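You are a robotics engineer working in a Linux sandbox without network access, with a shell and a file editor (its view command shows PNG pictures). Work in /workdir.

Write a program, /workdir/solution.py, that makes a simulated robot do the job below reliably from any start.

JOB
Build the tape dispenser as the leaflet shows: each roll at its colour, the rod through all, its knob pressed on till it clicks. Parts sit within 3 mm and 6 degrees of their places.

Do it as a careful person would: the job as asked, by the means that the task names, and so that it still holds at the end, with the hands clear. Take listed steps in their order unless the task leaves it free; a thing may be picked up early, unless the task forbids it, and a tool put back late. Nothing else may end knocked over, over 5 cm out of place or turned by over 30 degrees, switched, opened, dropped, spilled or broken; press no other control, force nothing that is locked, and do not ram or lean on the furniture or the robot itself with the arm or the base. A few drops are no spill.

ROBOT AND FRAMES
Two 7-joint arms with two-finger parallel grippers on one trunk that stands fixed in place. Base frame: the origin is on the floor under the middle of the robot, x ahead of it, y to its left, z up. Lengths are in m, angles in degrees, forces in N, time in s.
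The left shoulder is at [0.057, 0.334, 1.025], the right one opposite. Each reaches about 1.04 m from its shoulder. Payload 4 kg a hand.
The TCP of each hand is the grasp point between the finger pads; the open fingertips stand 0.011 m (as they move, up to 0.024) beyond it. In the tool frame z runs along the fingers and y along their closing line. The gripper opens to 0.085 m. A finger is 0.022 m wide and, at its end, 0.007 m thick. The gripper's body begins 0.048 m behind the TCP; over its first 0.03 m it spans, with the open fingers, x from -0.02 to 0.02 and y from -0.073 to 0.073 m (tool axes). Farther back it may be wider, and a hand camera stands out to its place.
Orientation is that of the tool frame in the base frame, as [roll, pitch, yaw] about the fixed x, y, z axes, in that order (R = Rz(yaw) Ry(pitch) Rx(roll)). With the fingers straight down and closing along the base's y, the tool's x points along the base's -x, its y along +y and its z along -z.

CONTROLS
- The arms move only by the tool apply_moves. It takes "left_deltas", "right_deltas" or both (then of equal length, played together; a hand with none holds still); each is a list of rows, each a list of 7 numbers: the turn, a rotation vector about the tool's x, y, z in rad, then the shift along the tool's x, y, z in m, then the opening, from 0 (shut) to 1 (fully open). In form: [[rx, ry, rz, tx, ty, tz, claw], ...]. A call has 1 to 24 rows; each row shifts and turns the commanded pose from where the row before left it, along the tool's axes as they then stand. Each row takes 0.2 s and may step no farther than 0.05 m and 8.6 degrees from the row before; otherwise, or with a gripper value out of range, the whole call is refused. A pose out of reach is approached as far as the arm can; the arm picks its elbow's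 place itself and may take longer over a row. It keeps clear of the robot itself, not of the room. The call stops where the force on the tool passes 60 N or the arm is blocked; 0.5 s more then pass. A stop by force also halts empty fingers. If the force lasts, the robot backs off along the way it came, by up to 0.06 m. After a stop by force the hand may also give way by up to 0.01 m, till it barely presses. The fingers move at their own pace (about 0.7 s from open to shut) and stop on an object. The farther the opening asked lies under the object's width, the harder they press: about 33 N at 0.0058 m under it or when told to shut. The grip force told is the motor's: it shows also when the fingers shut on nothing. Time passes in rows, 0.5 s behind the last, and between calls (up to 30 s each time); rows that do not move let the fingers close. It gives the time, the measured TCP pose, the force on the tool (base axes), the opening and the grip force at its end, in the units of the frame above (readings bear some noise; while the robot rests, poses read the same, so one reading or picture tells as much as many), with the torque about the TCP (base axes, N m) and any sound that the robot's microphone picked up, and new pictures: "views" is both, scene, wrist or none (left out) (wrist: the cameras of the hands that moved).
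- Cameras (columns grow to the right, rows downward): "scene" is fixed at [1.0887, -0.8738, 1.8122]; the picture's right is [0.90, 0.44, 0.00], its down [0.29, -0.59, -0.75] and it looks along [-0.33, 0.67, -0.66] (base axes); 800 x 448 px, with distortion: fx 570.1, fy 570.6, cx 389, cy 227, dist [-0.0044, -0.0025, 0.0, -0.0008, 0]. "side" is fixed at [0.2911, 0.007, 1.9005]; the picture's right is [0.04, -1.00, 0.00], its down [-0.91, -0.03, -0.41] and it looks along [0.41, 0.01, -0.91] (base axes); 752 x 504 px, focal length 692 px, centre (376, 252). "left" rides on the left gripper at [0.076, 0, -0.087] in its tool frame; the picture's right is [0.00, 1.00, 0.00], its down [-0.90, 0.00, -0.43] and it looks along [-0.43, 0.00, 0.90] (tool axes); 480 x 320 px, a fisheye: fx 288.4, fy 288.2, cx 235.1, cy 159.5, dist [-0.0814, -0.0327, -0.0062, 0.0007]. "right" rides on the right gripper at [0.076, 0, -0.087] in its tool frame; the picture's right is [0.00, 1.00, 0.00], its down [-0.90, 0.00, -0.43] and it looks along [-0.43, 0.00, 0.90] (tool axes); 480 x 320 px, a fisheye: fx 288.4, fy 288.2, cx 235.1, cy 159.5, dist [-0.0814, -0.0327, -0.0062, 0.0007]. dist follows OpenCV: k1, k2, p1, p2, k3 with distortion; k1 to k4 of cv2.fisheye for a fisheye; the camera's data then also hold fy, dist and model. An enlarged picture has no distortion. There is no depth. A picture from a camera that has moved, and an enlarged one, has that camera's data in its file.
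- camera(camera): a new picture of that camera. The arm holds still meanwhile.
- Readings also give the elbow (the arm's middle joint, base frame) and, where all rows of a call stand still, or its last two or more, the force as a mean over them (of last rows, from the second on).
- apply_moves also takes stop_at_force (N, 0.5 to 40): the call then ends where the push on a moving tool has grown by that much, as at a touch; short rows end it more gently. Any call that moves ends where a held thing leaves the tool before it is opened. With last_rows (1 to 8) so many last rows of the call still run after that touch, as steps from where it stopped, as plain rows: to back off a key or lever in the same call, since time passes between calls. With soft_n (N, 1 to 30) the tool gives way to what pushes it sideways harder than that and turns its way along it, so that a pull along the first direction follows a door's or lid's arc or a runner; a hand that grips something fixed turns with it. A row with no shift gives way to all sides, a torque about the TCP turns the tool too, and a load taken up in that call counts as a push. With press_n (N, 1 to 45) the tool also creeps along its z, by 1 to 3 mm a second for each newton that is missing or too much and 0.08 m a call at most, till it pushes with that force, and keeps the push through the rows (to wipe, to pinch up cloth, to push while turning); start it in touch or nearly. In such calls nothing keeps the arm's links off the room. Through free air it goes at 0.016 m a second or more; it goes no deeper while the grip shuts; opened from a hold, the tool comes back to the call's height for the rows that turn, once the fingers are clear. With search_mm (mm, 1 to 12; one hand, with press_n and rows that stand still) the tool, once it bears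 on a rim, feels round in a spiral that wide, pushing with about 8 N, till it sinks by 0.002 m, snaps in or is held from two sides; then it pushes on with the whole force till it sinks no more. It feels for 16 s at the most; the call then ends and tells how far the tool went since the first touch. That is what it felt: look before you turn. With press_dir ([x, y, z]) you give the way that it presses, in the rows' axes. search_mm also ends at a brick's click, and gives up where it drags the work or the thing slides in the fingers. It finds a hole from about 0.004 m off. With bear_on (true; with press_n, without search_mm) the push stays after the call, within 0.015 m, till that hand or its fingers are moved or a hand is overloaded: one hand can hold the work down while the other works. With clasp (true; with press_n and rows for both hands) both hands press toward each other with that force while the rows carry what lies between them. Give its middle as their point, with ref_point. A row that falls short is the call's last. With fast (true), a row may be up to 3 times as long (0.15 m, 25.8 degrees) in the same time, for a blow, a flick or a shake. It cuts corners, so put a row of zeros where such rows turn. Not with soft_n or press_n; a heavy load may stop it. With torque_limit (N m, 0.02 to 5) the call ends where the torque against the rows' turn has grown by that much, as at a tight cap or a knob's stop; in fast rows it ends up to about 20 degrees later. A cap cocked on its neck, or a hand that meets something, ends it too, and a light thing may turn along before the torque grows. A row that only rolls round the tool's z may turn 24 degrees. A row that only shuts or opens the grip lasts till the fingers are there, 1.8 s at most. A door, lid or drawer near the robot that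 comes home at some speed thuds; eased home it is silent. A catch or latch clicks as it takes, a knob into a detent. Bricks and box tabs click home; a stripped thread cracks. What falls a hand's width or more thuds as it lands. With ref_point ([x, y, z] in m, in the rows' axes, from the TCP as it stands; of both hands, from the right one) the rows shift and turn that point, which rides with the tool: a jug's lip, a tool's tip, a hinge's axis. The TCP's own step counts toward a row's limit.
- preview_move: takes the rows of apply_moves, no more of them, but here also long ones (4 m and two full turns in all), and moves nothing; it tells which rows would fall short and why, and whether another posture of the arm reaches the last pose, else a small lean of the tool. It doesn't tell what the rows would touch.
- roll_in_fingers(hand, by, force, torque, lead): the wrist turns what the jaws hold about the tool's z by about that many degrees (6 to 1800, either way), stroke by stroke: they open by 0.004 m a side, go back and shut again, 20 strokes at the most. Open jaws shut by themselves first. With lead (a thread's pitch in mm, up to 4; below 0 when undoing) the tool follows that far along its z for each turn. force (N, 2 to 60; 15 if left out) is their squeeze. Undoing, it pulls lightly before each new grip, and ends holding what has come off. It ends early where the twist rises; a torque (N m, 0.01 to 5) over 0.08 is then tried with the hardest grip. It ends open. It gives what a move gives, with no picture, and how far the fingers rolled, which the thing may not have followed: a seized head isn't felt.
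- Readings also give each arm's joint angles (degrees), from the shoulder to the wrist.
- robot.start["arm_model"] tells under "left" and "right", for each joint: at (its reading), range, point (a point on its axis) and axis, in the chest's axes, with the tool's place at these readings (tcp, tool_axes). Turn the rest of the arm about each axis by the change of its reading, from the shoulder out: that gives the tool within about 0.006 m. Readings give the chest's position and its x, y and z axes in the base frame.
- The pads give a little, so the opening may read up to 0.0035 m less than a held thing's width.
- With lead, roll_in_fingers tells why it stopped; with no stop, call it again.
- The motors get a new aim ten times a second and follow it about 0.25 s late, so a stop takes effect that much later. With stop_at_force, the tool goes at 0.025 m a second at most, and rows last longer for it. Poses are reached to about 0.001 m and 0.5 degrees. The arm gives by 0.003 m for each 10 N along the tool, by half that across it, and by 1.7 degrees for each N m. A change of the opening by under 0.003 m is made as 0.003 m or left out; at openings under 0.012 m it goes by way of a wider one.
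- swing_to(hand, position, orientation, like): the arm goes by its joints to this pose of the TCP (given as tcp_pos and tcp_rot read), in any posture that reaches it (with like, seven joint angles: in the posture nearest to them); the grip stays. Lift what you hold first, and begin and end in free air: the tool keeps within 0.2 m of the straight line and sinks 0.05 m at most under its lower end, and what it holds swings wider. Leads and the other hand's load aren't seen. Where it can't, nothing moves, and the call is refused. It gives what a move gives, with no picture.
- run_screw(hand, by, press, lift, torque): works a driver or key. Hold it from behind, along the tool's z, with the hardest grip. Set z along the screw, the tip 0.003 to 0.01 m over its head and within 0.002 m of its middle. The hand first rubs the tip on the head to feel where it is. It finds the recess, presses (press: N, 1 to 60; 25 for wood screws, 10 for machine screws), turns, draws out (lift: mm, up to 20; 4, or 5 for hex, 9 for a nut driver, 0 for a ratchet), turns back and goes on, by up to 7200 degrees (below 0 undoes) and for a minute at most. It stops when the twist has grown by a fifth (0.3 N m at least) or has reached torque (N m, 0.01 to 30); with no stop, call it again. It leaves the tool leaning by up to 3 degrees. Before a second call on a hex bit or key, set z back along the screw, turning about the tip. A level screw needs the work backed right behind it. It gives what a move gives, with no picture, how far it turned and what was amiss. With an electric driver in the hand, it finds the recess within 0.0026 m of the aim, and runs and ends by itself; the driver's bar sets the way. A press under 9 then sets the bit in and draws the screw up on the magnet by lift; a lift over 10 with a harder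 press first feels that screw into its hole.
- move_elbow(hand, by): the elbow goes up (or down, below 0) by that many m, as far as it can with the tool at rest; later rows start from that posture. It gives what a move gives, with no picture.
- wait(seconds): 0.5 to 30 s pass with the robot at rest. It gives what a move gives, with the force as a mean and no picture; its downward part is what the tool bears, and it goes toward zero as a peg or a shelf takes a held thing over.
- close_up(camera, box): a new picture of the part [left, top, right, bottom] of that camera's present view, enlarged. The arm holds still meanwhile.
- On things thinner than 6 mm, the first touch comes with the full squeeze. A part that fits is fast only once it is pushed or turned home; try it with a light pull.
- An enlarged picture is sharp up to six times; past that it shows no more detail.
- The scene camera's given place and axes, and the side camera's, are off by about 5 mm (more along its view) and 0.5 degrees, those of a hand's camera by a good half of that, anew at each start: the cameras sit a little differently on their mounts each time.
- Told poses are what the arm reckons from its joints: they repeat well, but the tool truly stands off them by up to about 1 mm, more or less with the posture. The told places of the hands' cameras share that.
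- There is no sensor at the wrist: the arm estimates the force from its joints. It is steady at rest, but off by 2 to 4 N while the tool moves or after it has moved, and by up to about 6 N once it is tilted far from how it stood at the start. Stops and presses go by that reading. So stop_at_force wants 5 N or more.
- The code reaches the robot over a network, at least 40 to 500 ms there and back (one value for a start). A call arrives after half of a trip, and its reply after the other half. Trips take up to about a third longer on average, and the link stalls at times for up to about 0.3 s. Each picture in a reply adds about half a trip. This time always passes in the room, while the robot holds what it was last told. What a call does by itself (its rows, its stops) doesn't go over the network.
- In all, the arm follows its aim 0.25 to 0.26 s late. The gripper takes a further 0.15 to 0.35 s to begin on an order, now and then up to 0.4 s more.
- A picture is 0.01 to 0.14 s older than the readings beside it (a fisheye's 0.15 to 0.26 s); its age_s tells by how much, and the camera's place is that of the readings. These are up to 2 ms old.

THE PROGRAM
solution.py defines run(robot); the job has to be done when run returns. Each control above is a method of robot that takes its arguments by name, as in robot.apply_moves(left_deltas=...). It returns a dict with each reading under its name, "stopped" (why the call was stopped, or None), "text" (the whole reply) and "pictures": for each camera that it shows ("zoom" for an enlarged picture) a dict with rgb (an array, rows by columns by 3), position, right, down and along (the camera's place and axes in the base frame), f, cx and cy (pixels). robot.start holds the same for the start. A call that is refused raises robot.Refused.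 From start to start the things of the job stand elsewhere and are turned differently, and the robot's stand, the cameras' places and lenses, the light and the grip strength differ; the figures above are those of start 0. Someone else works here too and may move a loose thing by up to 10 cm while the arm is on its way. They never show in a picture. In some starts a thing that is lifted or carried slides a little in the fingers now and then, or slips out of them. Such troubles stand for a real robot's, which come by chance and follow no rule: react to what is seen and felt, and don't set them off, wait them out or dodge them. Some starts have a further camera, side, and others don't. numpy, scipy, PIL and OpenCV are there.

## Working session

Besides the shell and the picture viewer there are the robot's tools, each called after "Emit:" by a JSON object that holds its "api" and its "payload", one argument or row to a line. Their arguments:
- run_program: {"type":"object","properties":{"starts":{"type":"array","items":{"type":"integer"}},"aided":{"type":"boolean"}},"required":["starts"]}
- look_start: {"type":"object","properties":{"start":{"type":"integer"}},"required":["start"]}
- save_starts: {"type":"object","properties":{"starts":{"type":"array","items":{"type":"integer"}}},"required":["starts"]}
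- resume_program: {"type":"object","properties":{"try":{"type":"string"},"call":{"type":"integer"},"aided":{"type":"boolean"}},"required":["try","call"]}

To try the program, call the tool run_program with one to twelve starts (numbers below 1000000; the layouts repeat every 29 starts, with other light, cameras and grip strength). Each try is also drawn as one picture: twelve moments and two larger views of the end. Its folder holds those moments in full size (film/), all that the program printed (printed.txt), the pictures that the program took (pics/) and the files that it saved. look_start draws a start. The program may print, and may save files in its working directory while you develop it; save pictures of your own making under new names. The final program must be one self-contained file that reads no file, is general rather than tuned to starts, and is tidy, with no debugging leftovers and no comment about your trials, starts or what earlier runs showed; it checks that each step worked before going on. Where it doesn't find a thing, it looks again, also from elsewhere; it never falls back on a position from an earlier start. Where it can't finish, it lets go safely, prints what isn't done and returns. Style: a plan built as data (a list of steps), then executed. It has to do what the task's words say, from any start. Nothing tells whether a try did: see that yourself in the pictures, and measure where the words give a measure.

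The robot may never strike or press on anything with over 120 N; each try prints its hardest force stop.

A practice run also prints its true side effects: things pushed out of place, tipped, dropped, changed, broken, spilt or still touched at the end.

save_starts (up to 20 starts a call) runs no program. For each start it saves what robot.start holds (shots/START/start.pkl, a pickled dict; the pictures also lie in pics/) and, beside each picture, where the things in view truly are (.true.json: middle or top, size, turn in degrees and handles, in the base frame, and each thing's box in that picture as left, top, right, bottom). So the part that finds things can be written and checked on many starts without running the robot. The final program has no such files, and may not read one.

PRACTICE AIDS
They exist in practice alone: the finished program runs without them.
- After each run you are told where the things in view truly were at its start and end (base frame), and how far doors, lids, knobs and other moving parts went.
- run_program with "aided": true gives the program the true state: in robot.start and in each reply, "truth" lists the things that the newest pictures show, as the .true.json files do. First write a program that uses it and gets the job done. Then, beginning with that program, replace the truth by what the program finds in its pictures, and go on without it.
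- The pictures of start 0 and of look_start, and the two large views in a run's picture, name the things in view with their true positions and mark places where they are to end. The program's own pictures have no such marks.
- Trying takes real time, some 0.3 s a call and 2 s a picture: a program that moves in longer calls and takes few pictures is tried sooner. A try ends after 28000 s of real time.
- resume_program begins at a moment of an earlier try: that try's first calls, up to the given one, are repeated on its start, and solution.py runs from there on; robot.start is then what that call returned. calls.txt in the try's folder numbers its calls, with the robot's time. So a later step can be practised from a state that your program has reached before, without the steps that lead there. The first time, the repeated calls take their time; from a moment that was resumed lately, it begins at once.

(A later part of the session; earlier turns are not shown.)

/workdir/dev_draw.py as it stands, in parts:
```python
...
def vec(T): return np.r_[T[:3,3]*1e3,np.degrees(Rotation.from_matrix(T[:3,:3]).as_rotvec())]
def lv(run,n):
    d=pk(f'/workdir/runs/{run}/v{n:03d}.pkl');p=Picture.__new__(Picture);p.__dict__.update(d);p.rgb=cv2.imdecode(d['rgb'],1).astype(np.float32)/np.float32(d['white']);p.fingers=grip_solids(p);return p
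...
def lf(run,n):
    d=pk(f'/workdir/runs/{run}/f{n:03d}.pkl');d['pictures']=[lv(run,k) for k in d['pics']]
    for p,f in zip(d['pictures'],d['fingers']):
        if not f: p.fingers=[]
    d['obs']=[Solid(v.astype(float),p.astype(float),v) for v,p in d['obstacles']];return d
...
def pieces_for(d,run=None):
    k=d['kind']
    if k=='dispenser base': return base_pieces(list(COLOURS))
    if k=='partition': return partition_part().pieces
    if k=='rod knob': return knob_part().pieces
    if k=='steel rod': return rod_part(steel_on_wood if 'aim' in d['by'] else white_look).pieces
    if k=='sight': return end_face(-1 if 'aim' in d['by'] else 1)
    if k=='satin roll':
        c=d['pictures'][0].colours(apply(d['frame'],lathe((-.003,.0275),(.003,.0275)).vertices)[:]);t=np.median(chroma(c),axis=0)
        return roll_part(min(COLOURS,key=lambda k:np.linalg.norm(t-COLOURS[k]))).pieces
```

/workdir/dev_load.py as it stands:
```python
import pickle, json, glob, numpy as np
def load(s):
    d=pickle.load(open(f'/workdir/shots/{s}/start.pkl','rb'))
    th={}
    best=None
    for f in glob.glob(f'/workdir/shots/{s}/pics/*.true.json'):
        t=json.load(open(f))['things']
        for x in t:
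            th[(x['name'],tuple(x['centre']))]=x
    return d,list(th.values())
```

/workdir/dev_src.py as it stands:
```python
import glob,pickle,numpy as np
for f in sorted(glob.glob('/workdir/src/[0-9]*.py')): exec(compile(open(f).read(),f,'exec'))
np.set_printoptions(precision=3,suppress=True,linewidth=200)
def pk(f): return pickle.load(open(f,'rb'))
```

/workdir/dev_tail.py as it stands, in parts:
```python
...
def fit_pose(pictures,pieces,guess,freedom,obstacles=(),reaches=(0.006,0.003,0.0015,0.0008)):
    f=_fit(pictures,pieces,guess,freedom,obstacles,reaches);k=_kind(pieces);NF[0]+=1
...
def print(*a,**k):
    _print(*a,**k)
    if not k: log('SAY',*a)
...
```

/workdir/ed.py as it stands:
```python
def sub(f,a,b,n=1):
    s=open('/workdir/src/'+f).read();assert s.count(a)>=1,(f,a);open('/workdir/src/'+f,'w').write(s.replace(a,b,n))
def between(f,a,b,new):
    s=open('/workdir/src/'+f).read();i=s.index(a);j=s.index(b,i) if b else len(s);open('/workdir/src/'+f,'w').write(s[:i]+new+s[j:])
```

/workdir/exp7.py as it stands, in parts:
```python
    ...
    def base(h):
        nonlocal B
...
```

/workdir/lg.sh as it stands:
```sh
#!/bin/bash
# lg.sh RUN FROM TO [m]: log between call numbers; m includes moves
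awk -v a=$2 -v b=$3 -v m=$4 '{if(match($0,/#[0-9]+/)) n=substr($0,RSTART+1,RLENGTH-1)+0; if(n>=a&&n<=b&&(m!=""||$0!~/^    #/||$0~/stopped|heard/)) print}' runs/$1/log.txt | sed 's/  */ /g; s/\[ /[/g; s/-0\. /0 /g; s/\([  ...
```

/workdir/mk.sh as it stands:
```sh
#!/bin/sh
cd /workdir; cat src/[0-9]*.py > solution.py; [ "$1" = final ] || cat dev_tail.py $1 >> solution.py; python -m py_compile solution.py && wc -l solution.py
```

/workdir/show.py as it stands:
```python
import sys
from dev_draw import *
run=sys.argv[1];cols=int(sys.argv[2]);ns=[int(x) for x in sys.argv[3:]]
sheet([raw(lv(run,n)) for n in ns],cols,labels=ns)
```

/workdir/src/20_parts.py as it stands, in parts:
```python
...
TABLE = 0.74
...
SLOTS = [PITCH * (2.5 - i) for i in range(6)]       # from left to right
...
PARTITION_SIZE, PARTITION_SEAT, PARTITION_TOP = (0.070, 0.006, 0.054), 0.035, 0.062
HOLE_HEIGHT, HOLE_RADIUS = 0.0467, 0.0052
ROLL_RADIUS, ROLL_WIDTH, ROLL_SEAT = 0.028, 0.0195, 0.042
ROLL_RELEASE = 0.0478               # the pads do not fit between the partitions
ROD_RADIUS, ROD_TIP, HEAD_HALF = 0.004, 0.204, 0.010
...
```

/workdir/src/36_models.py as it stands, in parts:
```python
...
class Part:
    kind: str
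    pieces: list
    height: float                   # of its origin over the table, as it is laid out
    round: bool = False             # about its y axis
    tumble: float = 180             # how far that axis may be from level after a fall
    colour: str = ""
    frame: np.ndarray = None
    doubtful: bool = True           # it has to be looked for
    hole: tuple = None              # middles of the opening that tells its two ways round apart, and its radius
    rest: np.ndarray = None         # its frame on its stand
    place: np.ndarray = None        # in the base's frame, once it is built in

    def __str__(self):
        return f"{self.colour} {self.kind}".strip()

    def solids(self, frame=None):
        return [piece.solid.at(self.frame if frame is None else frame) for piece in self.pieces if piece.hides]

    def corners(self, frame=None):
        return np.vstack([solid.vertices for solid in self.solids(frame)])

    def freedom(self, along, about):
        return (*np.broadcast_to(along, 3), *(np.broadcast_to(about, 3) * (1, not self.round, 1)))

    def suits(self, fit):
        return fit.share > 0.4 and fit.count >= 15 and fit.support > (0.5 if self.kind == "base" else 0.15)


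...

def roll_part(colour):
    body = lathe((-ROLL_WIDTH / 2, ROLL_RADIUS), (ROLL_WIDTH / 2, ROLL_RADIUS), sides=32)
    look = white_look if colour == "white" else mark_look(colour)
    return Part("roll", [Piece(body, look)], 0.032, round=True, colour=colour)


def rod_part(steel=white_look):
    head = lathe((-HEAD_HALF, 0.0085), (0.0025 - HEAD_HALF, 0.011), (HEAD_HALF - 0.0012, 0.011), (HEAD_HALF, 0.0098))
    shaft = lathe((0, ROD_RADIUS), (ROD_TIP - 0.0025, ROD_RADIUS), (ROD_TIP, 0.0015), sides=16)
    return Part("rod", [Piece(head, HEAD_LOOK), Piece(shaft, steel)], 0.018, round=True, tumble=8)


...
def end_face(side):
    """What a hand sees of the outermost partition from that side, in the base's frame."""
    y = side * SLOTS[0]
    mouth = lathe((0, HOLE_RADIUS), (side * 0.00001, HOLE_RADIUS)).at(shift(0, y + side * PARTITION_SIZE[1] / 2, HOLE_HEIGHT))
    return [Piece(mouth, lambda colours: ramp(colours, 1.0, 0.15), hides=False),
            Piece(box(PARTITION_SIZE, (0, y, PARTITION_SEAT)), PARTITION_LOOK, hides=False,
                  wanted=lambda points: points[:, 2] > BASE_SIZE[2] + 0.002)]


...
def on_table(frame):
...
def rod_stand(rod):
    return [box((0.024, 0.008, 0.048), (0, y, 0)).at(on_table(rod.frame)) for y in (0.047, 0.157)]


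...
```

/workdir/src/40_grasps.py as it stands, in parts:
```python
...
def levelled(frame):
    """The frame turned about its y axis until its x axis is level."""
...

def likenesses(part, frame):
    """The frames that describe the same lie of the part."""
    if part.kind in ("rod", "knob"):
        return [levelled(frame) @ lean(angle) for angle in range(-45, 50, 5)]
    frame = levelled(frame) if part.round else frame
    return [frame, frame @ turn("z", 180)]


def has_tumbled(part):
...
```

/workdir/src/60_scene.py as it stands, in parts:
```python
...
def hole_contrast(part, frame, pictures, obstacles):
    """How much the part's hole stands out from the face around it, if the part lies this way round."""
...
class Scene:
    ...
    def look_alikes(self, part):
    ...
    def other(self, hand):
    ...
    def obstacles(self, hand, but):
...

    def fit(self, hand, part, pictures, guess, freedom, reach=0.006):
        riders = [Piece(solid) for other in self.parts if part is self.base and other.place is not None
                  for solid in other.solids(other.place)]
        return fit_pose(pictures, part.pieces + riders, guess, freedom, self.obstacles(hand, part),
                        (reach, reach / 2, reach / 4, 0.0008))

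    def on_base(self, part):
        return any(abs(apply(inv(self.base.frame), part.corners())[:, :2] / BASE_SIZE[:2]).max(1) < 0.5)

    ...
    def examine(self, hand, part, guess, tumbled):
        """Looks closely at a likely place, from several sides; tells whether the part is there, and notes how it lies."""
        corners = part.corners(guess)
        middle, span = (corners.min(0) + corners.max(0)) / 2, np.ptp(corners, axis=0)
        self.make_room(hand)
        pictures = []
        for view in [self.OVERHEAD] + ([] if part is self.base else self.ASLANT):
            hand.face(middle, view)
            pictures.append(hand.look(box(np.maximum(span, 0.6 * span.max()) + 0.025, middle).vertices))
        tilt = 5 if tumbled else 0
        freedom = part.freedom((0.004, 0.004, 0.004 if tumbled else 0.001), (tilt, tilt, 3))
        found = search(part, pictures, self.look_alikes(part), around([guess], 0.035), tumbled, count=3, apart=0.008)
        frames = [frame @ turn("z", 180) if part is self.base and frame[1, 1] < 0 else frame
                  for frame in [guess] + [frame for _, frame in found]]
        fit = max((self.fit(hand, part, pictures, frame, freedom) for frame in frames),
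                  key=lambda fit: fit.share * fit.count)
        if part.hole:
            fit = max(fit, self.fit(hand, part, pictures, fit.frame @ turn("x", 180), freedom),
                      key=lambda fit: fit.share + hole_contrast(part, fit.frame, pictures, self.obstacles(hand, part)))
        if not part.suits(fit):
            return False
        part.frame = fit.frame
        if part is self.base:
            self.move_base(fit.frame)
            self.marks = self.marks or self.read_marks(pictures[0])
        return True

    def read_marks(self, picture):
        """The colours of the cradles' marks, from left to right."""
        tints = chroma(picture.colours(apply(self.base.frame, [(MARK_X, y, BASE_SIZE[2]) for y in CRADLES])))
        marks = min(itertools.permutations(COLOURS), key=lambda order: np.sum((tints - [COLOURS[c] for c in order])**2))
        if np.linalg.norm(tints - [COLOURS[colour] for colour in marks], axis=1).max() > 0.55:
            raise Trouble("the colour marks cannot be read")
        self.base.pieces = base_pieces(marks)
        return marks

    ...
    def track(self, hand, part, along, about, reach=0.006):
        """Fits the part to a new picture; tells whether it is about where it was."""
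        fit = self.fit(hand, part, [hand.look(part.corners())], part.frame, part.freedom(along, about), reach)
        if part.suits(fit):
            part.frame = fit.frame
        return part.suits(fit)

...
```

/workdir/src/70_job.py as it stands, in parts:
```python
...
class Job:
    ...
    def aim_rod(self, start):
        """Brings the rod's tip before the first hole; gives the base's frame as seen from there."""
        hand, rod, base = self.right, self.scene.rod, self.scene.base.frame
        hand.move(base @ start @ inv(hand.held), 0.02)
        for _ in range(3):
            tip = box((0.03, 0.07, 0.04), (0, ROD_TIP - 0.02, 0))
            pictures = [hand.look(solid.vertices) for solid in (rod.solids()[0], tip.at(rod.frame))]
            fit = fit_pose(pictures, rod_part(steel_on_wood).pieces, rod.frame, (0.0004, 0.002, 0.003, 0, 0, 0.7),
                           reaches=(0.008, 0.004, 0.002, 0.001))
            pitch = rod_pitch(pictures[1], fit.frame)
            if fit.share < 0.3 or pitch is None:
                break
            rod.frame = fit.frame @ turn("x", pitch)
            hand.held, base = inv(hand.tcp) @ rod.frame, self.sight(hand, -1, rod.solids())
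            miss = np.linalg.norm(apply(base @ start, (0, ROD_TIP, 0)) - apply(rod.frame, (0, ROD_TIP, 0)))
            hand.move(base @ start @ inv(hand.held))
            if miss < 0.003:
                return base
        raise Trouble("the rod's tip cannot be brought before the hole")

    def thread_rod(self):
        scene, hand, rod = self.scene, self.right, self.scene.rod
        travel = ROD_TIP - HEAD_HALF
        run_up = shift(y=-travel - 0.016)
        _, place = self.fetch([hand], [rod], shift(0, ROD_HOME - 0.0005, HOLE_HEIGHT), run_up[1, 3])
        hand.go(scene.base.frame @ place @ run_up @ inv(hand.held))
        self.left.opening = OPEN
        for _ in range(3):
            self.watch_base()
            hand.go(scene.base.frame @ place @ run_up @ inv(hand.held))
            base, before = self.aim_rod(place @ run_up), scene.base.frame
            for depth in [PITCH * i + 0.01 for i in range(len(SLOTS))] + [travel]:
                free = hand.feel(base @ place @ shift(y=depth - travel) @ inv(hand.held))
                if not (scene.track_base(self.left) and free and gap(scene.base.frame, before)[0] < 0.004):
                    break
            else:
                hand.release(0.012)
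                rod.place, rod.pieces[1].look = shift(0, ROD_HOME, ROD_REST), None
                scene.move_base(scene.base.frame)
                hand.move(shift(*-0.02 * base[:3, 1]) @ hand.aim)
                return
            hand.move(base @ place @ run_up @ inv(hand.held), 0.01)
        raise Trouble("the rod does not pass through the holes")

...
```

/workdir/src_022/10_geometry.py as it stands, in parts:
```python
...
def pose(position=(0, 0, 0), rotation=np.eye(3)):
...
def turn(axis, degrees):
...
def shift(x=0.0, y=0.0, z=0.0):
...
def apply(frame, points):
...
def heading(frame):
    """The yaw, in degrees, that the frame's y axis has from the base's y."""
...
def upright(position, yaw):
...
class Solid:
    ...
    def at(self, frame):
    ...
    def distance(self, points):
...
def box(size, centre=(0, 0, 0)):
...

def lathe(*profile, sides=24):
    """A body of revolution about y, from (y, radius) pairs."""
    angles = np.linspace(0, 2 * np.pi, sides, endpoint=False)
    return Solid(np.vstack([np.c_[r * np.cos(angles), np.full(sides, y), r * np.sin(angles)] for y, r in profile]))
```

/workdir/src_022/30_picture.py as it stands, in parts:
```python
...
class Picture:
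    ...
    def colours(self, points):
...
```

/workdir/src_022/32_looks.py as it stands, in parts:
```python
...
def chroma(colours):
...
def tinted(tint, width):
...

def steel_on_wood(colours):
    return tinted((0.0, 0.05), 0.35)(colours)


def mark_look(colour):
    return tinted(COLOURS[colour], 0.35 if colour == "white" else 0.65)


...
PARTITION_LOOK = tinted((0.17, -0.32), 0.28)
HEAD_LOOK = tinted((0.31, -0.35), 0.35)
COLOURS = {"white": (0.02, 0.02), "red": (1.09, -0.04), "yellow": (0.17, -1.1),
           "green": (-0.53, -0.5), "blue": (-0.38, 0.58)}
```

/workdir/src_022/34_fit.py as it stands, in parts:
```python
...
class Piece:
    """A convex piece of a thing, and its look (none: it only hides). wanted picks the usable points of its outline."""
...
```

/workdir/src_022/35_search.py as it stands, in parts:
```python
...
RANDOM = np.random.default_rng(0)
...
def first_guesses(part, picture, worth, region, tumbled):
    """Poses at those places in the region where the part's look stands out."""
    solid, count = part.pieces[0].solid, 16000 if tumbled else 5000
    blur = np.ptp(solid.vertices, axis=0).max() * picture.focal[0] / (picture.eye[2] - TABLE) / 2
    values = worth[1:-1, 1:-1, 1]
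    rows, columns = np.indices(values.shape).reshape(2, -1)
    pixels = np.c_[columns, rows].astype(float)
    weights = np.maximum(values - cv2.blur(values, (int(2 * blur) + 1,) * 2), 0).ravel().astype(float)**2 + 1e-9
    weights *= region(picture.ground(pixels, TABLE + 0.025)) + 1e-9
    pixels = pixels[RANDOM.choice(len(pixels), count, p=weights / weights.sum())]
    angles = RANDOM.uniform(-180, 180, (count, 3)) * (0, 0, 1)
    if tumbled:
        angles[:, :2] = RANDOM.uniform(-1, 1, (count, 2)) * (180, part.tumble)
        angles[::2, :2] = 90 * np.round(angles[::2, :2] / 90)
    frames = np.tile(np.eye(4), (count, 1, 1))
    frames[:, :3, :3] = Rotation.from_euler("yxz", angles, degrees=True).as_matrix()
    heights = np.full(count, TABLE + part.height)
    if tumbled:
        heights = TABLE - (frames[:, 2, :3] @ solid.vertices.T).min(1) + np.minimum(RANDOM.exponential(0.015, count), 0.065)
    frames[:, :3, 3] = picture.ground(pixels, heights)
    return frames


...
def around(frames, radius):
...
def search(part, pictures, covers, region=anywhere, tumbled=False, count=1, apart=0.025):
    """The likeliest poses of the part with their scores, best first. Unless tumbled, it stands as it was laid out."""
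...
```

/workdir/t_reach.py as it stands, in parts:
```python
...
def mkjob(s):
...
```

View /workdir/tmp/a.png

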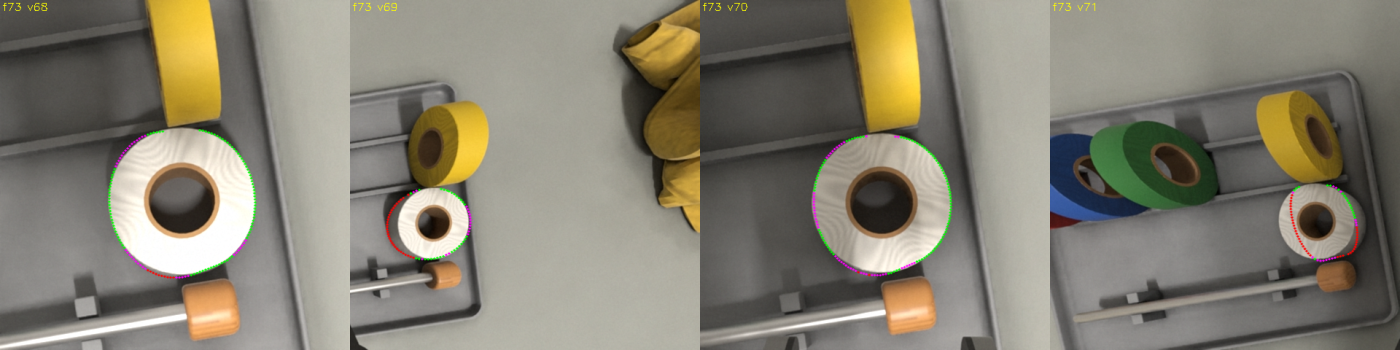

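```bash
cd /workdir && cat > /tmp/e2.py <<'EOF'
from ed import *
sub('20_parts.py','ROLL_RADIUS, ROLL_WIDTH, ROLL_SEAT = 0.028, 0.0195, 0.042','ROLL_RADIUS, ROLL_WIDTH, ROLL_SEAT, CORE_RADIUS = 0.028, 0.0195, 0.042, 0.0142')
sub('10_geometry.py','''def lathe(*profile, sides=24):''','''def disc(y, radius, sides=24):
    return lathe((y, radius), (1.0001 * y, radius), sides=sides)


def lathe(*profile, sides=24):''')
between('36_models.py','def roll_part(','def rod_part(','''def roll_part(colour):
    faces = (-ROLL_WIDTH / 2, ROLL_WIDTH / 2)
    look = white_look if colour == "white" else mark_look(colour)
    pieces = [Piece(lathe(*((y, ROLL_RADIUS) for y in faces), sides=32), look)]
    details = [Piece(disc(y, radius, 32), inside, hides=False)
               for y in faces for radius, inside in ((ROLL_RADIUS, look), (CORE_RADIUS, CORE_LOOK))]
    return Part("roll", pieces, 0.032, round=True, colour=colour, details=details)


''')
sub('36_models.py','''    colour: str = ""
''','''    colour: str = ""
    details: list = ()              # more edges, which tell how it lies after a fall
''')
sub('36_models.py','''    mouth = lathe((0, HOLE_RADIUS), (side * 0.00001, HOLE_RADIUS)).at(shift(0, y + side * PARTITION_SIZE[1] / 2, HOLE_HEIGHT))
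''','''    mouth = disc(y + side * PARTITION_SIZE[1] / 2, HOLE_RADIUS).at(shift(z=HOLE_HEIGHT))
''')
sub('32_looks.py','HEAD_LOOK = tinted((0.31, -0.35), 0.35)\n','HEAD_LOOK = tinted((0.31, -0.35), 0.35)\nCORE_LOOK = tinted((0.35, -0.45), 0.5)\n')
EOF
python /tmp/e2.py; python - <<'EOF'
from dev_draw import *
import glob,re
# inventory of examinations
seen={}
for f in sorted(glob.glob('runs/*/f*.pkl')):
    d=pk(f)
    if d['by']=='examine' and len(d['pics'])==4:
        seen.setdefault((f.split('/')[1],tuple(d['pics']),d['kind']),[]).append((int(f[-7:-4]),d['share'],d['err'],d['freedom'][3]))
for k,v in seen.items():
    b=max(v,key=lambda x:x[1])
    if b[3]>0 and k[2]!='rod knob': print(k[0],k[1][0],k[2],b[0],round(b[1],2),b[2])
p=lv('023_start12',68);F=pose((0.695,-0.285,0.754))@turn('x',90)
for r in (0.0125,0.013,0.0135,0.014,0.015): print(r,np.median(chroma(p.colours(apply(F,disc(0.00975,r).vertices))),axis=0))
EOF
```

```text
Traceback (most recent call last):
  File "<stdin>", line 7, in <module>
KeyError: 'by'
```

```bash
cd /workdir && cat > t_inv.py <<'EOF'
from dev_draw import *
import glob,re
def inventory(pat='runs/0[12]*/f*.pkl'):
    seen={}
    for f in sorted(glob.glob(pat)):
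        d=pk(f)
        if d.get('by')=='examine' and len(d['pics'])==4 and d['freedom'][3]>0:
            seen.setdefault((f.split('/')[1],tuple(d['pics']),d['kind']),[]).append((int(f[-7:-4]),d['share'],d['err']))
    return seen
if __name__=='__main__':
  for k,v in inventory().items():
    b=max(v,key=lambda x:x[1])
    if k[2] in('satin roll','partition'): print(k[0],k[1][0],k[2],b[0],round(b[1],2),b[2])
  p=lv('023_start12',68);F=pose((0.695,-0.285,0.754))@turn('x',90)
  for r in (0.0125,0.013,0.0135,0.014,0.015): print(r,np.median(chroma(p.colours(apply(F,disc(0.00975,r).vertices))),axis=0))
EOF
python t_inv.py; cat t_fits.py | head -30
```

```text
019_start1 20 partition 16 0.95 err [ 0.5  0.3 -0.2] yaw -0.6 tilt 0
019_start8 40 partition 45 1.0 err [ 0.2 -0.3 -0.5] yaw -0.4 tilt 0
022_start10 20 partition 16 1.0 err [ 0.7 -0.2  1. ] yaw 0.1 tilt 0
022_start10 27 partition 23 0.99 err [0.8 0.  1. ] yaw -0.4 tilt 0
022_start11 20 partition 17 0.98 err [ 0.2  0.3 -0.1] yaw 2.1 tilt 109
022_start11 27 partition 23 0.99 err [ 0.   0.2 -0.3] yaw 80.9 tilt 90
022_start11 39 partition 41 1.0 err [ 0.   0.1 -0.1] yaw -65.7 tilt 90
023_start10 20 partition 20 0.89 err [1.  0.2 0.6] yaw 16.1 tilt 90
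023_start10 36 partition 42 0.97 err [-0.   0.2 -0.2] yaw 0.5 tilt 6
023_start10 53 satin roll 60 0.73 err [-0.5 -0.5  1.1] yaw 0.2 tilt 121
023_start11 20 partition 18 0.97 err [ 0.1 -0.5  0.2] yaw 1.1 tilt 87
023_start11 36 partition 39 1.0 err [-0.5  0.4  0.3] yaw 0.2 tilt 114
023_start11 57 satin roll 68 0.78 err [1.  0.1 0.9] yaw -0.1 tilt 54
023_start12 20 partition 17 1.0 err [-0.3 -1.4  0.6] yaw 0.2 tilt 0
023_start12 32 partition 31 0.86 err [-0.6 -3.   1.9] yaw -0.2 tilt 46
023_start12 47 partition 55 0.97 err [ 0.3 -0.4  1.1] yaw -0.1 tilt 4
023_start12 59 satin roll 67 0.06 err [-176.4   46.2   82.5] yaw -50.0 tilt 90
023_start12 63 satin roll 69 0.03 err [-136.7   60.9   51.9] yaw -32.6 tilt 90
023_start12 68 satin roll 73 0.66 err [1.6 0.4 1.6] yaw -9.0 tilt 90
023_start12 73 satin roll 78 0.62 err [ 2.6 -0.9  4.3] yaw -13.9 tilt 90
023_start12 78 satin roll 82 0.64 err [ 1.8 -0.7  2.1] yaw -53.9 tilt 90
023_start12 83 satin roll 86 0.57 err [ 2.8 -0.9  4.2] yaw -14.3 tilt 90
0.0125 [ 0.248 -0.291]
0.013 [ 0.246 -0.253]
0.0135 [ 0.241 -0.267]
0.014 [ 0.233 -0.252]
0.015 [-0.009  0.019]
from dev_draw import *
import sys,collections
res=collections.defaultdict(list)
for run in sys.argv[1:]:
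    for f in sorted(glob.glob(f'runs/{run}/f[0-9]*.pkl')):
        n=int(f[-7:-4]);d=lf(run,n)
        if d['kind']=='pads' or 'examine' in d['by'] or d['share']<0.25: continue
        r=fit_pose(d['pictures'],pieces_for(d),d['guess'],d['freedom'],d['obs'],d['reaches'])
        res[d['kind'].split()[-1]+' '+d['by'].split('.')[0]].append((r.support,r.share,run[-2:],n))
for k,v in sorted(res.items()):
    v.sort();print(k,len(v),'med %.2f'%v[len(v)//2][0],*[f'{a:.2f}/{b:.2f}@{c}:{n}' for a,b,c,n in v[:5]])
```

```bash
cd /workdir && python show.py 023_start12 3 58 67 72; python -c "
from dev_draw import *
for n in (58,67,72): print(lv('023_start12',n).eye)"; ./lg.sh 023_start12 163 171 m | cut -c1-120
```

```text
[ 0.631 -0.249  1.04 ]
[ 0.64  -0.249  1.04 ]
[ 0.657 -0.285  1.04 ]
 #163 t307.3 feel r p [729.8 -237.3 813.6] F [-0.9, 0.1, -0.1] w 0.036
 #164 f64 v[57] pick_up roll 0.64/0.33/83 d [0 -0.2 -0.4 0.1 0 0 ] err [1.2 -1.2 1.8] yaw 0.3 t3
 #165 t309.7 apply r p [729.8 -237.3 813.8] F [-0.5, -0.4, -1.2] w 0.02
 #166 t311.2 apply r p [729.6 -236.9 839. ] F [-1.1, 0.7, -2.3] w 0.02
 #167 t312.9 apply r p [729.1 -236.5 892.7] F [-0.7, 0.9, -3.4] w 0.02
 #168 t315.0 apply r p [660.1 -229.8 892.9] F [-0.6, 0.9, -2.6] w 0.02
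 #169 t317.3 apply r p [660.1 -230.1 892.6] F [-0.5, 0.6, -2.3] w 0.0403
SAY roll onto mark 1: test drop
 #170 t319.4 apply r p [598. -249.3 933. ] F [-0.2, 1.2, -1.6] w 0.0403
 #171 search v[58] white roll 1.7s 0.45 [544 -218 773 5 -16 -11] err [-151.2 66.7 1| 0.45 [559 -224 807 -66 -4 157] err 
```

View /workdir/tmp/a.png

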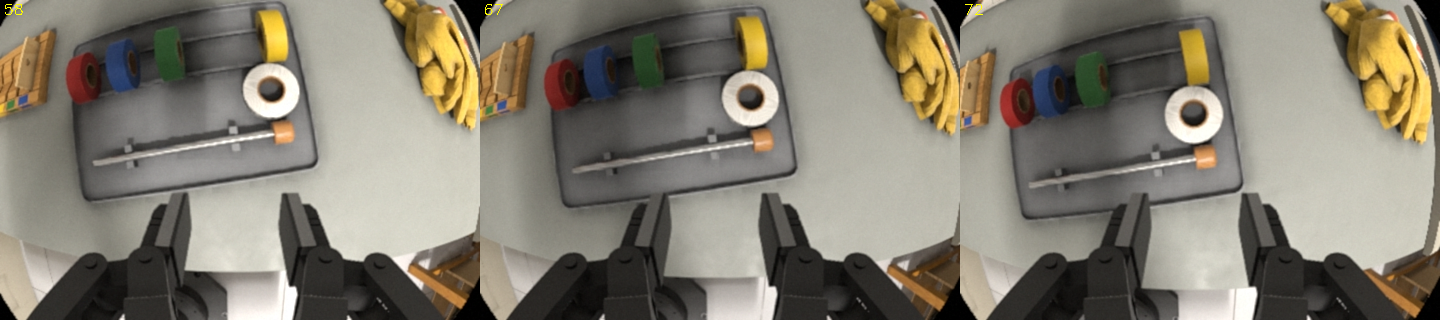

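```bash
cd /workdir && cat > /tmp/e3.py <<'EOF'
from ed import *
sub('32_looks.py','CORE_LOOK = tinted((0.35, -0.45), 0.5)','CORE_LOOK = tinted((0.27, -0.32), 0.35)')
sub('35_search.py','''    if tumbled:
        angles[:, :2] =''','''    if tumbled:
        pixels += RANDOM.normal(0, blur / 2, pixels.shape) * (RANDOM.random((count, 1)) < 0.5)     # its middle may be a hole
        angles[:, :2] =''')
sub('40_grasps.py','''def likenesses(''','''def laid_down(part, frame):
    """The nearest pose in which the part lies or stands squarely on the table."""
    frame = levelled(frame) if part.round else frame
    axis = np.argmax(abs(frame[2, :3]))
    tipping = Rotation.align_vectors([(0, 0, 1)], [np.sign(frame[2, axis]) * frame[:3, axis]])[0]
    frame = pose(frame[:3, 3], tipping.as_matrix() @ frame[:3, :3])
    return shift(z=TABLE + 0.002 - part.corners(frame)[:, 2].min()) @ frame


def likenesses(''')
between('60_scene.py','    def fit(','    def on_base(','''    def fit(self, hand, part, pictures, guess, freedom, reach=0.006, details=()):
        riders = [Piece(solid) for other in self.parts if part is self.base and other.place is not None
                  for solid in other.solids(other.place)]
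        return fit_pose(pictures, [*part.pieces, *details, *riders], guess, freedom, self.obstacles(hand, part),
                        (reach, reach / 2, reach / 4, 0.0008))

    def bedded(self, frame):
        """The rod's frame, pitched so that its shaft rests on what is under it."""
        level = upright(frame[:3, 3], heading(frame))
        sills = box((PARTITION_SIZE[0], 2 * SLOTS[0] + PARTITION_SIZE[1], 2 * (HOLE_HEIGHT - HOLE_RADIUS)))
        supports = self.stands + self.base.solids() + [sills.at(self.base.frame)]
        for pitch in np.arange(15, -15, -0.2) if self.stands else [0]:
            under = apply(level @ turn("x", pitch), [(0, y, -ROD_RADIUS) for y in np.linspace(ROD_TIP / 2, ROD_TIP)])
            if min(under[:, 2].min() - TABLE, *(solid.distance(under).min() for solid in supports)) < 0:
                break
        return level @ turn("x", pitch)

''')
between('60_scene.py','''        tilt = 5 if tumbled else 0''','''        if not part.suits(fit):''','''        fit = self.best_fit(hand, part, pictures, guess, tumbled)
''')
sub('60_scene.py','''    def read_marks(''','''    def best_fit(self, hand, part, pictures, guess, tumbled):
        """Of the ways in which the part may lie near the guess, the one that suits the pictures best."""
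        found = search(part, pictures, self.look_alikes(part), around([guess], 0.035), tumbled, count=3, apart=0.008)
        frames, tilt = [frame for _, frame in found] + [guess], 5 * tumbled
        if part is self.base:
            frames = [frame @ turn("z", 180 * (frame[1, 1] < 0)) for frame in frames]
        elif part is self.rod and tumbled:
            frames, tilt = [self.bedded(frame @ turn("z", yaw)) for frame in frames for yaw in (0, 90, 180, 270)], 0
        elif tumbled:
            frames.append(laid_down(part, frames[0]))
        freedom = part.freedom((0.004, 0.004, 0.004 if tumbled else 0.001), (tilt, tilt, 3))
        refined = functools.partial(self.fit, hand, part, pictures, freedom=freedom, details=part.details)
        fit = max(map(refined, frames), key=lambda fit: fit.share * fit.count)
        if part.hole:
            return max(fit, refined(fit.frame @ turn("x", 180)),
                       key=lambda fit: fit.share + hole_contrast(part, fit.frame, pictures, self.obstacles(hand, part)))
        return refined(self.bedded(fit.frame)) if part is self.rod else fit

    def read_marks(''')
sub('60_scene.py','''        fit = self.fit(hand, part, [hand.look(part.corners())], part.frame, part.freedom(along, about), reach)
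''','''        fit = self.fit(hand, part, [hand.look(part.corners())], part.frame, part.freedom(along, about), reach,
                       part.details if has_tumbled(part) else ())
''')
sub('36_models.py','''    return [box((0.024, 0.008, 0.048), (0, y, 0)).at(on_table(rod.frame)) for y in (0.047, 0.157)]''','''    forks = [(0, 0.024, 0.014), (-0.008, 0.008, 0.024), (0.008, 0.008, 0.024)]
    return [box((width, 0.008, 2 * height), (x, y, 0)).at(on_table(rod.frame))
            for x, width, height in forks for y in (0.047, 0.157)]''')
sub('36_models.py','def rod_part(steel=white_look):','def rod_part():')
sub('36_models.py','Piece(shaft, steel)]','Piece(shaft, STEEL_LOOK)]')
sub('70_job.py','rod_part(steel_on_wood).pieces','rod.pieces')
between('32_looks.py','def steel_on_wood','def mark_look','')
sub('32_looks.py','CORE_LOOK =','STEEL_LOOK = tinted((0.0, 0.05), 0.35)\nCORE_LOOK =')
EOF
python /tmp/e3.py; sed -i "s/rod_part(steel_on_wood if 'aim' in d\['by'\] else white_look)/rod_part()/" dev_draw.py
cat > t_exam.py <<'EOF'
from t_inv import *
from t_reach import mkjob
import sys,time
kinds=sys.argv[1].split(',');pat=sys.argv[2] if len(sys.argv)>2 else 'runs/0[12]*/f*.pkl'
for (run,pics,kind),v in inventory(pat).items():
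    if kind.split()[-1] not in kinds: continue
    d=lf(run,v[0][0]);s=int(run.split('start')[1])%29;j,sc=mkjob(s);tr=d['pictures'][0].truth
    if kind=='satin roll':
        G=lf(run,max(v,key=lambda x:x[1])[0])['frame']
        c=d['pictures'][0].colours(apply(G,lathe((-.003,.024),(.003,.024)).vertices));t=np.median(chroma(c),axis=0)
        part=sc.rolls[min(COLOURS,key=lambda k:np.linalg.norm(t-COLOURS[k]))]
    else: part={'partition':sc.partitions[0],'steel rod':sc.rod,'rod knob':sc.knob}[kind]
    obs=d['obs'];sc.obstacles=lambda *a:obs
    sc.look_alikes=lambda p:[o for o in obs if len(o.vertices)==8 and abs(ConvexHull(o.vertices).volume-np.prod(PARTITION_SIZE))<1e-7 and p.kind in('partition','rod')]
    g=d['guess'] if run>='019' and run<'024' else lf(run,v[-1][0])['guess']
    t0=time.process_time();f=sc.best_fit(j.left,part,d['pictures'],g,True)
    c=apply(f.frame,(0,0.097*(kind=='steel rod'),0));t=min([t for t in tr if t['name']==kind],key=lambda t:np.linalg.norm(t['centre']-c))
    print(run,pics[0],part,f'{f.share:.2f}/{f.support:.2f}/{f.count}',((c-t['centre'])*1e3).round(1),'elev %.1f'%np.degrees(np.arcsin(f.frame[2,1])),'yaw %.1f'%heading(f.frame),'true',t['tilt'],t['yaw'],f'{time.process_time()-t0:.0f}s',flush=True)
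EOF
python t_exam.py roll & python t_exam.py rod > /tmp/rod.txt; wait; cat /tmp/rod.txt
```

```text
023_start10 53 white roll 0.71/0.30/710 [-0.4 -0.6  1.1] elev 0.4 yaw 8.2 true 121 -82.0 9s
023_start11 57 white roll 0.62/0.53/700 [1.  0.  0.9] elev -0.0 yaw -22.2 true 54 -112.0 10s
023_start12 59 white roll 0.04/0.00/39 [-157.3   31.6   80.8] elev -11.1 yaw 3.7 true 90 -57.0 9s
023_start12 63 white roll 0.03/0.00/34 [-161.5   58.5  117.4] elev 61.1 yaw -106.4 true 90 -57.0 9s
023_start12 68 white roll 0.81/0.52/997 [ 1.4 -0.1  1.2] elev 87.7 yaw 96.3 true 90 -57.0 9s
023_start12 73 white roll 0.88/0.78/1079 [ 1.6 -0.3  1.1] elev -88.4 yaw -101.2 true 90 -57.0 8s
023_start12 78 white roll 0.85/0.64/1025 [ 1.5 -0.   1.5] elev -87.9 yaw -83.5 true 90 -57.0 9s
023_start12 83 white roll 0.85/0.70/1026 [ 1.7 -0.2  0.5] elev -88.7 yaw -80.3 true 90 -57.0 9s
022_start10 44 rod 0.91/0.54/364 [-0.1 -1.6 -1. ] elev 1.4 yaw 1.6 true 90 -178.0 23s
022_start10 49 rod 0.83/0.54/334 [ 0.9 -4.  -3.6] elev 4.2 yaw 2.1 true 90 -178.0 22s
022_start10 54 rod 0.91/0.57/351 [ 0.  -2.  -1.5] elev 1.6 yaw 2.3 true 90 -178.0 22s
022_start11 51 rod 0.94/0.67/384 [ 0.6 -2.7 -0.6] elev 5.2 yaw -7.6 true 87 -21.0 22s
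023_start10 64 rod 0.93/0.57/368 [-0.3 -1.8 -2.9] elev 1.8 yaw 2.4 true 90 -178.0 20s
023_start10 71 rod 0.86/0.54/351 [ 0.3 -0.6 -2.8] elev -1.4 yaw 4.6 true 92 2.0 20s
023_start10 76 rod 0.86/0.48/358 [ 0.1 -0.7 -2.1] elev -1.2 yaw 4.5 true 92 2.0 21s
023_start10 81 rod 0.85/0.59/352 [-0.1 -0.2 -1. ] elev -2.0 yaw 4.6 true 92 2.0 21s
023_start11 69 rod 0.93/0.64/365 [0.2 0.3 0.5] elev -4.8 yaw 11.7 true 95 10.0 21s
023_start11 79 rod 0.95/0.45/377 [ 1.  -1.7 -2.7] elev -4.6 yaw 10.0 true 95 9.0 21s
023_start11 89 rod 0.95/0.66/411 [ 1.  -1.2 -1.3] elev -4.8 yaw 11.0 true 95 15.0 21s
023_start11 99 rod 0.92/0.55/224 [ 1.2  0.8 -1. ] elev -5.0 yaw 10.3 true 95 17.0 22s
023_start11 103 rod 0.96/0.74/388 [ 0.1 -0.2  0.5] elev -4.8 yaw 10.5 true 95 17.0 21s
023_start12 89 rod 0.96/0.77/390 [ 1.3 -0.  -0.5] elev 0.2 yaw 9.5 true 90 -171.0 21s
023_start12 95 rod 0.70/0.29/263 [1.2 0.2 6.7] elev 3.8 yaw 10.0 true 90 -171.0 23s
023_start12 101 rod 0.96/0.72/366 [ 1.2  0.3 -0. ] elev -0.4 yaw 9.4 true 90 -171.0 22s
023_start12 107 rod 0.95/0.75/378 [ 1.6 -0.  -0.4] elev 0.0 yaw 9.4 true 90 -171.0 22s
```

```bash
cd /workdir && cat > t_rod6.py <<'EOF'
from t_inv import *
from t_reach import mkjob
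for (run,pics,kind),v in inventory().items():
    if kind!='steel rod': continue
    d=lf(run,max(v,key=lambda x:x[1])[0]);t=[t for t in d['pictures'][0].truth if t['name']==kind][0]
    j,sc=mkjob(int(run.split('start')[1])%29);o=[]
    for every in (1,4,1000):
        P=rod_part().pieces;P[1].wanted=lambda p:np.arange(len(p))%every==0
        F=sc.bedded(d['frame'])
        for i in range(2): f=fit_pose(d['pictures'],P,F,(.004,.004,.004,0,0,3),d['obs']);F=sc.bedded(f.frame)
        o.append(f"{(F[:3,3]*1e3).round(1)} {np.degrees(np.arcsin(F[2,1])):.1f} e{((apply(F,(0,.097,0))-t['centre'])*1e3).round(1)}")
    print(run[-7:],pics[0],*o,sep=' | ')
EOF
python t_rod6.py | sed 's/  */ /g'
```

```text
start10 | 44 | [ 637.3 -306.1 755.5] 4.2 e[ 0.1 -3.4 -0.4] | [ 636.5 -303.1 762.3] 1.8 e[-0.8 -0.2 2.4] | [ 636.3 -303. 763.2] 1.6 e[-1.1 -0.1 2.9]
start10 | 49 | [ 637.7 -305.1 756.1] 3.8 e[ 0.6 -2.4 -0.5] | [ 637.1 -302.9 762.5] 1.8 e[-0.8 -0. 2.6] | [ 637.2 -302.9 762.5] 1.8 e[0.6 0. 2.6]
start10 | 54 | [ 638.5 -306.1 755.3] 4.2 e[ 0.3 -3.5 -0.6] | [ 637.2 -302.8 763.1] 1.6 e[-0.7 0.1 2.8] | [ 637.2 -302.8 763.1] 1.6 e[0.7 0.2 2.9]
start11 | 51 | [ 616.8 -261.5 751.3] 6.4 e[ 0.5 -2.9 1.1] | [ 616.2 -259.3 756.1] 4.6 e[ 0.6 -0.5 2.9] | [ 616.1 -259.5 756.2] -2.4 e[ 5.4 -1.4 -8.9]
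start10 | 64 | [ 643.8 -288.2 757.4] 0.2 e[-0.8 0.7 -0.3] | [ 643.7 -288.2 757.6] 0.0 e[-0.8 0.8 -0.4] | [ 643.6 -288.2 758. ] -0.2 e[ 1. 0.8 -0.3]
start10 | 71 | [ 707.7 -298.4 753.2] -1.6 e[-0.1 0.3 -1.5] | [ 707.7 -298.6 755. ] -2.0 e[-0.1 -0. -0.4] | [ 707.7 -298.6 755.2] -2.2 e[ 1.7 0.2 -0.6]
start10 | 76 | [ 707.4 -298.5 753.8] -1.8 e[-0.2 0.1 -1.2] | [ 707.5 -298.4 754.5] -2.0 e[-0.3 0.2 -0.9] | [ 707.6 -298.2 754.9] -2.0 e[ 1.8 0.6 -0.4]
start10 | 81 | [ 707.7 -298.8 754.4] -1.8 e[-0.1 -0.2 -0.7] | [ 707.8 -298.5 755. ] -2.0 e[-0.1 0.1 -0.4] | [ 707.9 -298.5 755.1] -2.0 e[ 0.4 0.2 -0.3]
start11 | 69 | [ 586.9 -274.3 760.6] -4.8 e[0.2 0.3 0.5] | [ 586.8 -274.3 760.6] -4.8 e[0.2 0.3 0.5] | [ 586.6 -274.4 760.6] -4.8 e[3.1 0.9 0.5]
start11 | 79 | [ 586. -274.4 760. ] -4.6 e[ 0.3 -0.1 0.2] | [ 585.6 -274.3 760.7] -4.8 e[ 0.5 -0. 0.6] | [ 585.6 -274.3 760.8] -4.8 e[3.2 0.4 0.7]
start11 | 89 | [ 586. -274. 760.5] -4.8 e[ 0.8 -0.1 0.3] | [ 586. -273.9 760.7] -4.8 e[ 0.7 -0. 0.6] | [ 585.7 -274. 760.6] -4.8 e[ 0.4 -0.1 0.5]
start11 | 99 | [ 586.5 -272.3 759.5] -4.4 e[0.8 0.8 0. ] | [ 586.1 -272.6 760.6] -4.8 e[0.8 0.5 0.5] | [ 586. -272.7 760.8] -4.8 e[0.1 0.3 0.7]
start11 | 103 | [ 585.7 -273.3 760.6] -4.8 e[ 0.1 -0.2 0.5] | [ 585.4 -273.2 761.2] -5.0 e[ 0.1 -0.1 0.8] | [ 585.2 -273.2 761.8] -5.2 e[5.1 0.7 1. ]
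start12 | 89 | [ 655.3 -296.7 757.2] 0.2 e[ 1.3 -0. -0.5] | [ 655.2 -296.5 757.7] 0.0 e[ 1.3 0.1 -0.3] | [ 655.1 -296.5 757.8] 3.6 e[3.3 0.3 5.9]
start12 | 95 | [ 656.1 -296.1 758.2] -0.2 e[ 0.9 0.3 -0.1] | [ 656.1 -296.2 758.3] -0.2 e[ 1.7 0.4 -0.1] | [ 656. -296.2 758.3] -0.2 e[ 1. 0.3 -0. ]
start12 | 101 | [ 655. -296.4 758.4] -0.2 e[1.2 0.3 0.1] | [ 655. -296.5 758.8] -0.4 e[1.2 0.2 0.1] | [ 655. -296.4 758.9] -0.4 e[0.8 0.2 0.2]
start12 | 107 | [ 655.5 -296.7 757.1] 0.2 e[ 1.6 0. -0.5] | [ 655.6 -296.6 757.3] 0.2 e[ 1.6 0.1 -0.3] | [ 655.6 -296.6 757.5] 0.2 e[ 1.8 0.1 -0.2]
```

```bash
cd /workdir && cat > /tmp/e4.py <<'EOF'
from ed import *
sub('36_models.py','def rod_part():','def rod_part(steel=white_look):')
sub('36_models.py','''    return Part("rod", [Piece(head, HEAD_LOOK), Piece(shaft, STEEL_LOOK)], 0.018, round=True, tumble=8)''','''    pieces = [Piece(head, HEAD_LOOK), Piece(shaft, steel, wanted=lambda points: np.arange(len(points)) % 4 == 0)]
    return Part("rod", pieces, 0.018, round=True, tumble=8)       # the shiny shaft's outline counts for less''')
sub('70_job.py','fit_pose(pictures, rod.pieces,','fit_pose(pictures, rod_part(STEEL_ON_WOOD).pieces,')
sub('32_looks.py','STEEL_LOOK =','STEEL_ON_WOOD =')
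EOF
python /tmp/e4.py; sed -i "s/rod_part()/rod_part(STEEL_ON_WOOD if 'aim' in d['by'] else white_look)/" dev_draw.py
cat > t_rod7.py <<'EOF'
from dev_draw import *
for f in sorted(glob.glob('runs/0[12]*/f*.pkl')):
    d=pk(f)
    if d.get('kind')!='steel rod' or d.get('by') not in('aim_rod','pick_up') or f<'runs/017': continue
    run=f.split('/')[1];d=lf(run,int(f[-7:-4]));r=fit_pose(d['pictures'],pieces_for(d),d['guess'],d['freedom'],d['obs'],d['reaches'])
    print(run[-7:],f[-7:-4],d['by'],f"{d['share']:.2f}->{r.share:.2f}/{r.support:.2f}",'head',((r.frame[:3,3]-d['frame'][:3,3])*1e3).round(1),'tip',((apply(r.frame,(0,.2,0))-apply(d['frame'],(0,.2,0)))*1e3).round(1))
EOF
python t_rod7.py | sed 's/  */ /g' | head -40
```

```text
_start1 100 pick_up 0.69->0.84/0.50 head [-0. -0.2 0.2] tip [-0. -0.2 0.2]
_start1 101 pick_up 0.80->0.90/0.59 head [ 0. 0.1 -0. ] tip [-0. 0.1 -0. ]
_start1 103 aim_rod 0.62->0.76/0.42 head [ 0. 0. -0.] tip [-0.1 0. -0. ]
_start8 098 pick_up 0.70->0.84/0.49 head [-0. 0.1 -0.1] tip [ 0. 0.1 -0.1]
_start8 099 pick_up 0.83->0.88/0.79 head [ 0. -0. -0.] tip [ 0. -0. -0.]
_start8 101 aim_rod 0.61->0.75/0.39 head [-0.1 0. -0. ] tip [0.4 0. 0. ]
_start9 097 pick_up 0.63->0.81/0.38 head [-0. 0. -0.] tip [-0. 0. -0.]
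_start9 098 pick_up 0.80->0.88/0.52 head [-0. 0. -0.] tip [ 0. 0. -0.]
_start9 100 aim_rod 0.62->0.79/0.39 head [-0. 0. -0.] tip [ 0. 0. -0.]
start10 042 pick_up 0.58->0.77/0.25 head [-0. 0.2 -0.2] tip [ 0. 0.2 -0.2]
start10 043 pick_up 0.71->0.86/0.38 head [-0. 0.1 -0. ] tip [ 0.1 0.1 -0. ]
start11 049 pick_up 0.59->0.79/0.40 head [-0. 0. -0.] tip [-0. 0. -0.]
start11 050 pick_up 0.81->0.89/0.58 head [ 0. 0. -0.] tip [-0. 0.1 -0. ]
start10 070 pick_up 0.40->0.70/0.21 head [ 0. -0. 0.] tip [-0.1 -0. 0. ]
start10 075 pick_up 0.63->0.84/0.21 head [-0. 0. 0.] tip [-0.1 0. -0. ]
start10 076 pick_up 0.85->0.89/0.58 head [-0. 0. 0.] tip [0.5 0. 0. ]
start11 078 pick_up 0.47->0.73/0.23 head [ 0. -0. 0.] tip [ 0. -0. 0.]
start11 079 pick_up 0.73->0.85/0.55 head [ 0. 0. -0.] tip [-0. 0. -0.]
start11 084 pick_up 0.48->0.67/0.36 head [ 0. -0. 0.] tip [ 0. -0. 0.]
start11 085 pick_up 0.53->0.69/0.40 head [ 0. -0. 0.] tip [-0. -0. 0.]
start11 087 aim_rod 0.92->0.93/0.89 head [-0.1 0.1 -0.1] tip [ 0.1 0.1 -0. ]
start11 092 pick_up 0.49->0.71/0.38 head [-0. 0. -0.] tip [-0. 0. -0.]
start11 093 pick_up 0.53->0.68/0.37 head [-0. 0. -0.] tip [-0. 0. 0.]
start11 095 aim_rod 0.90->0.90/0.87 head [-0. 0.4 -0.2] tip [ 0.1 0.4 -0.1]
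start11 100 pick_up 0.48->0.72/0.40 head [-0. 0. -0.] tip [-0. 0. -0.]
start11 101 pick_up 0.53->0.71/0.42 head [-0. 0. -0.] tip [ 0. 0. -0.]
start11 103 aim_rod 0.93->0.93/0.89 head [-0.1 0.1 -0.1] tip [ 0. 0.2 -0.1]
start11 112 pick_up 0.47->0.70/0.39 head [ 0. -0. 0.] tip [ 0. -0. 0.]
start11 113 pick_up 0.53->0.68/0.37 head [ 0. -0. 0.] tip [-0. -0. 0.]
start11 115 aim_rod 0.93->0.93/0.89 head [-0.1 0.4 -0.2] tip [ 0.2 0.4 -0.1]
start12 089 pick_up 0.65->0.81/0.46 head [ 0. -0.1 0.1] tip [-0. -0.1 0.1]
start12 094 pick_up 0.55->0.77/0.36 head [ 0. 0.1 -0.1] tip [-0. 0.1 -0.1]
start12 099 pick_up 0.63->0.85/0.07 head [ 0. 0. -0.] tip [-0.9 -0.1 -0.1]
start12 104 pick_up 0.53->0.75/0.34 head [ 0. -0.1 0. ] tip [-0. -0.1 0. ]
start12 109 pick_up 0.49->0.72/0.31 head [ 0. -0.1 0.1] tip [-0. -0.1 0.1]
```

```bash
cd /workdir && python - <<'EOF'
from ed import *
sub('36_models.py','fit.support > (0.5 if self.kind == "base" else 0.15)','fit.support > {"base": 0.5, "rod": 0.04}.get(self.kind, 0.15)')
EOF
python - <<'EOF'
from dev_draw import *
p=lv('023_start12',58)
for i in range(4):
    print([(round(s,2),vec(F).round()[:3]) for s,F in search(roll_part('white'),[p],[],around([shift(.66,-.23,0)],.15),True,count=2)])
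EOF
./mk.sh
```

```text
[(np.float64(0.74), array([ 696., -284.,  768.])), (np.float64(0.65), array([ 688., -281.,  800.]))]
[(np.float64(0.74), array([ 696., -285.,  767.])), (np.float64(0.68), array([ 691., -282.,  792.]))]
[(np.float64(0.74), array([ 698., -285.,  762.])), (np.float64(0.66), array([ 689., -282.,  792.]))]
[(np.float64(0.74), array([ 696., -284.,  767.])), (np.float64(0.64), array([ 687., -281.,  803.]))]
1720 solution.py
```

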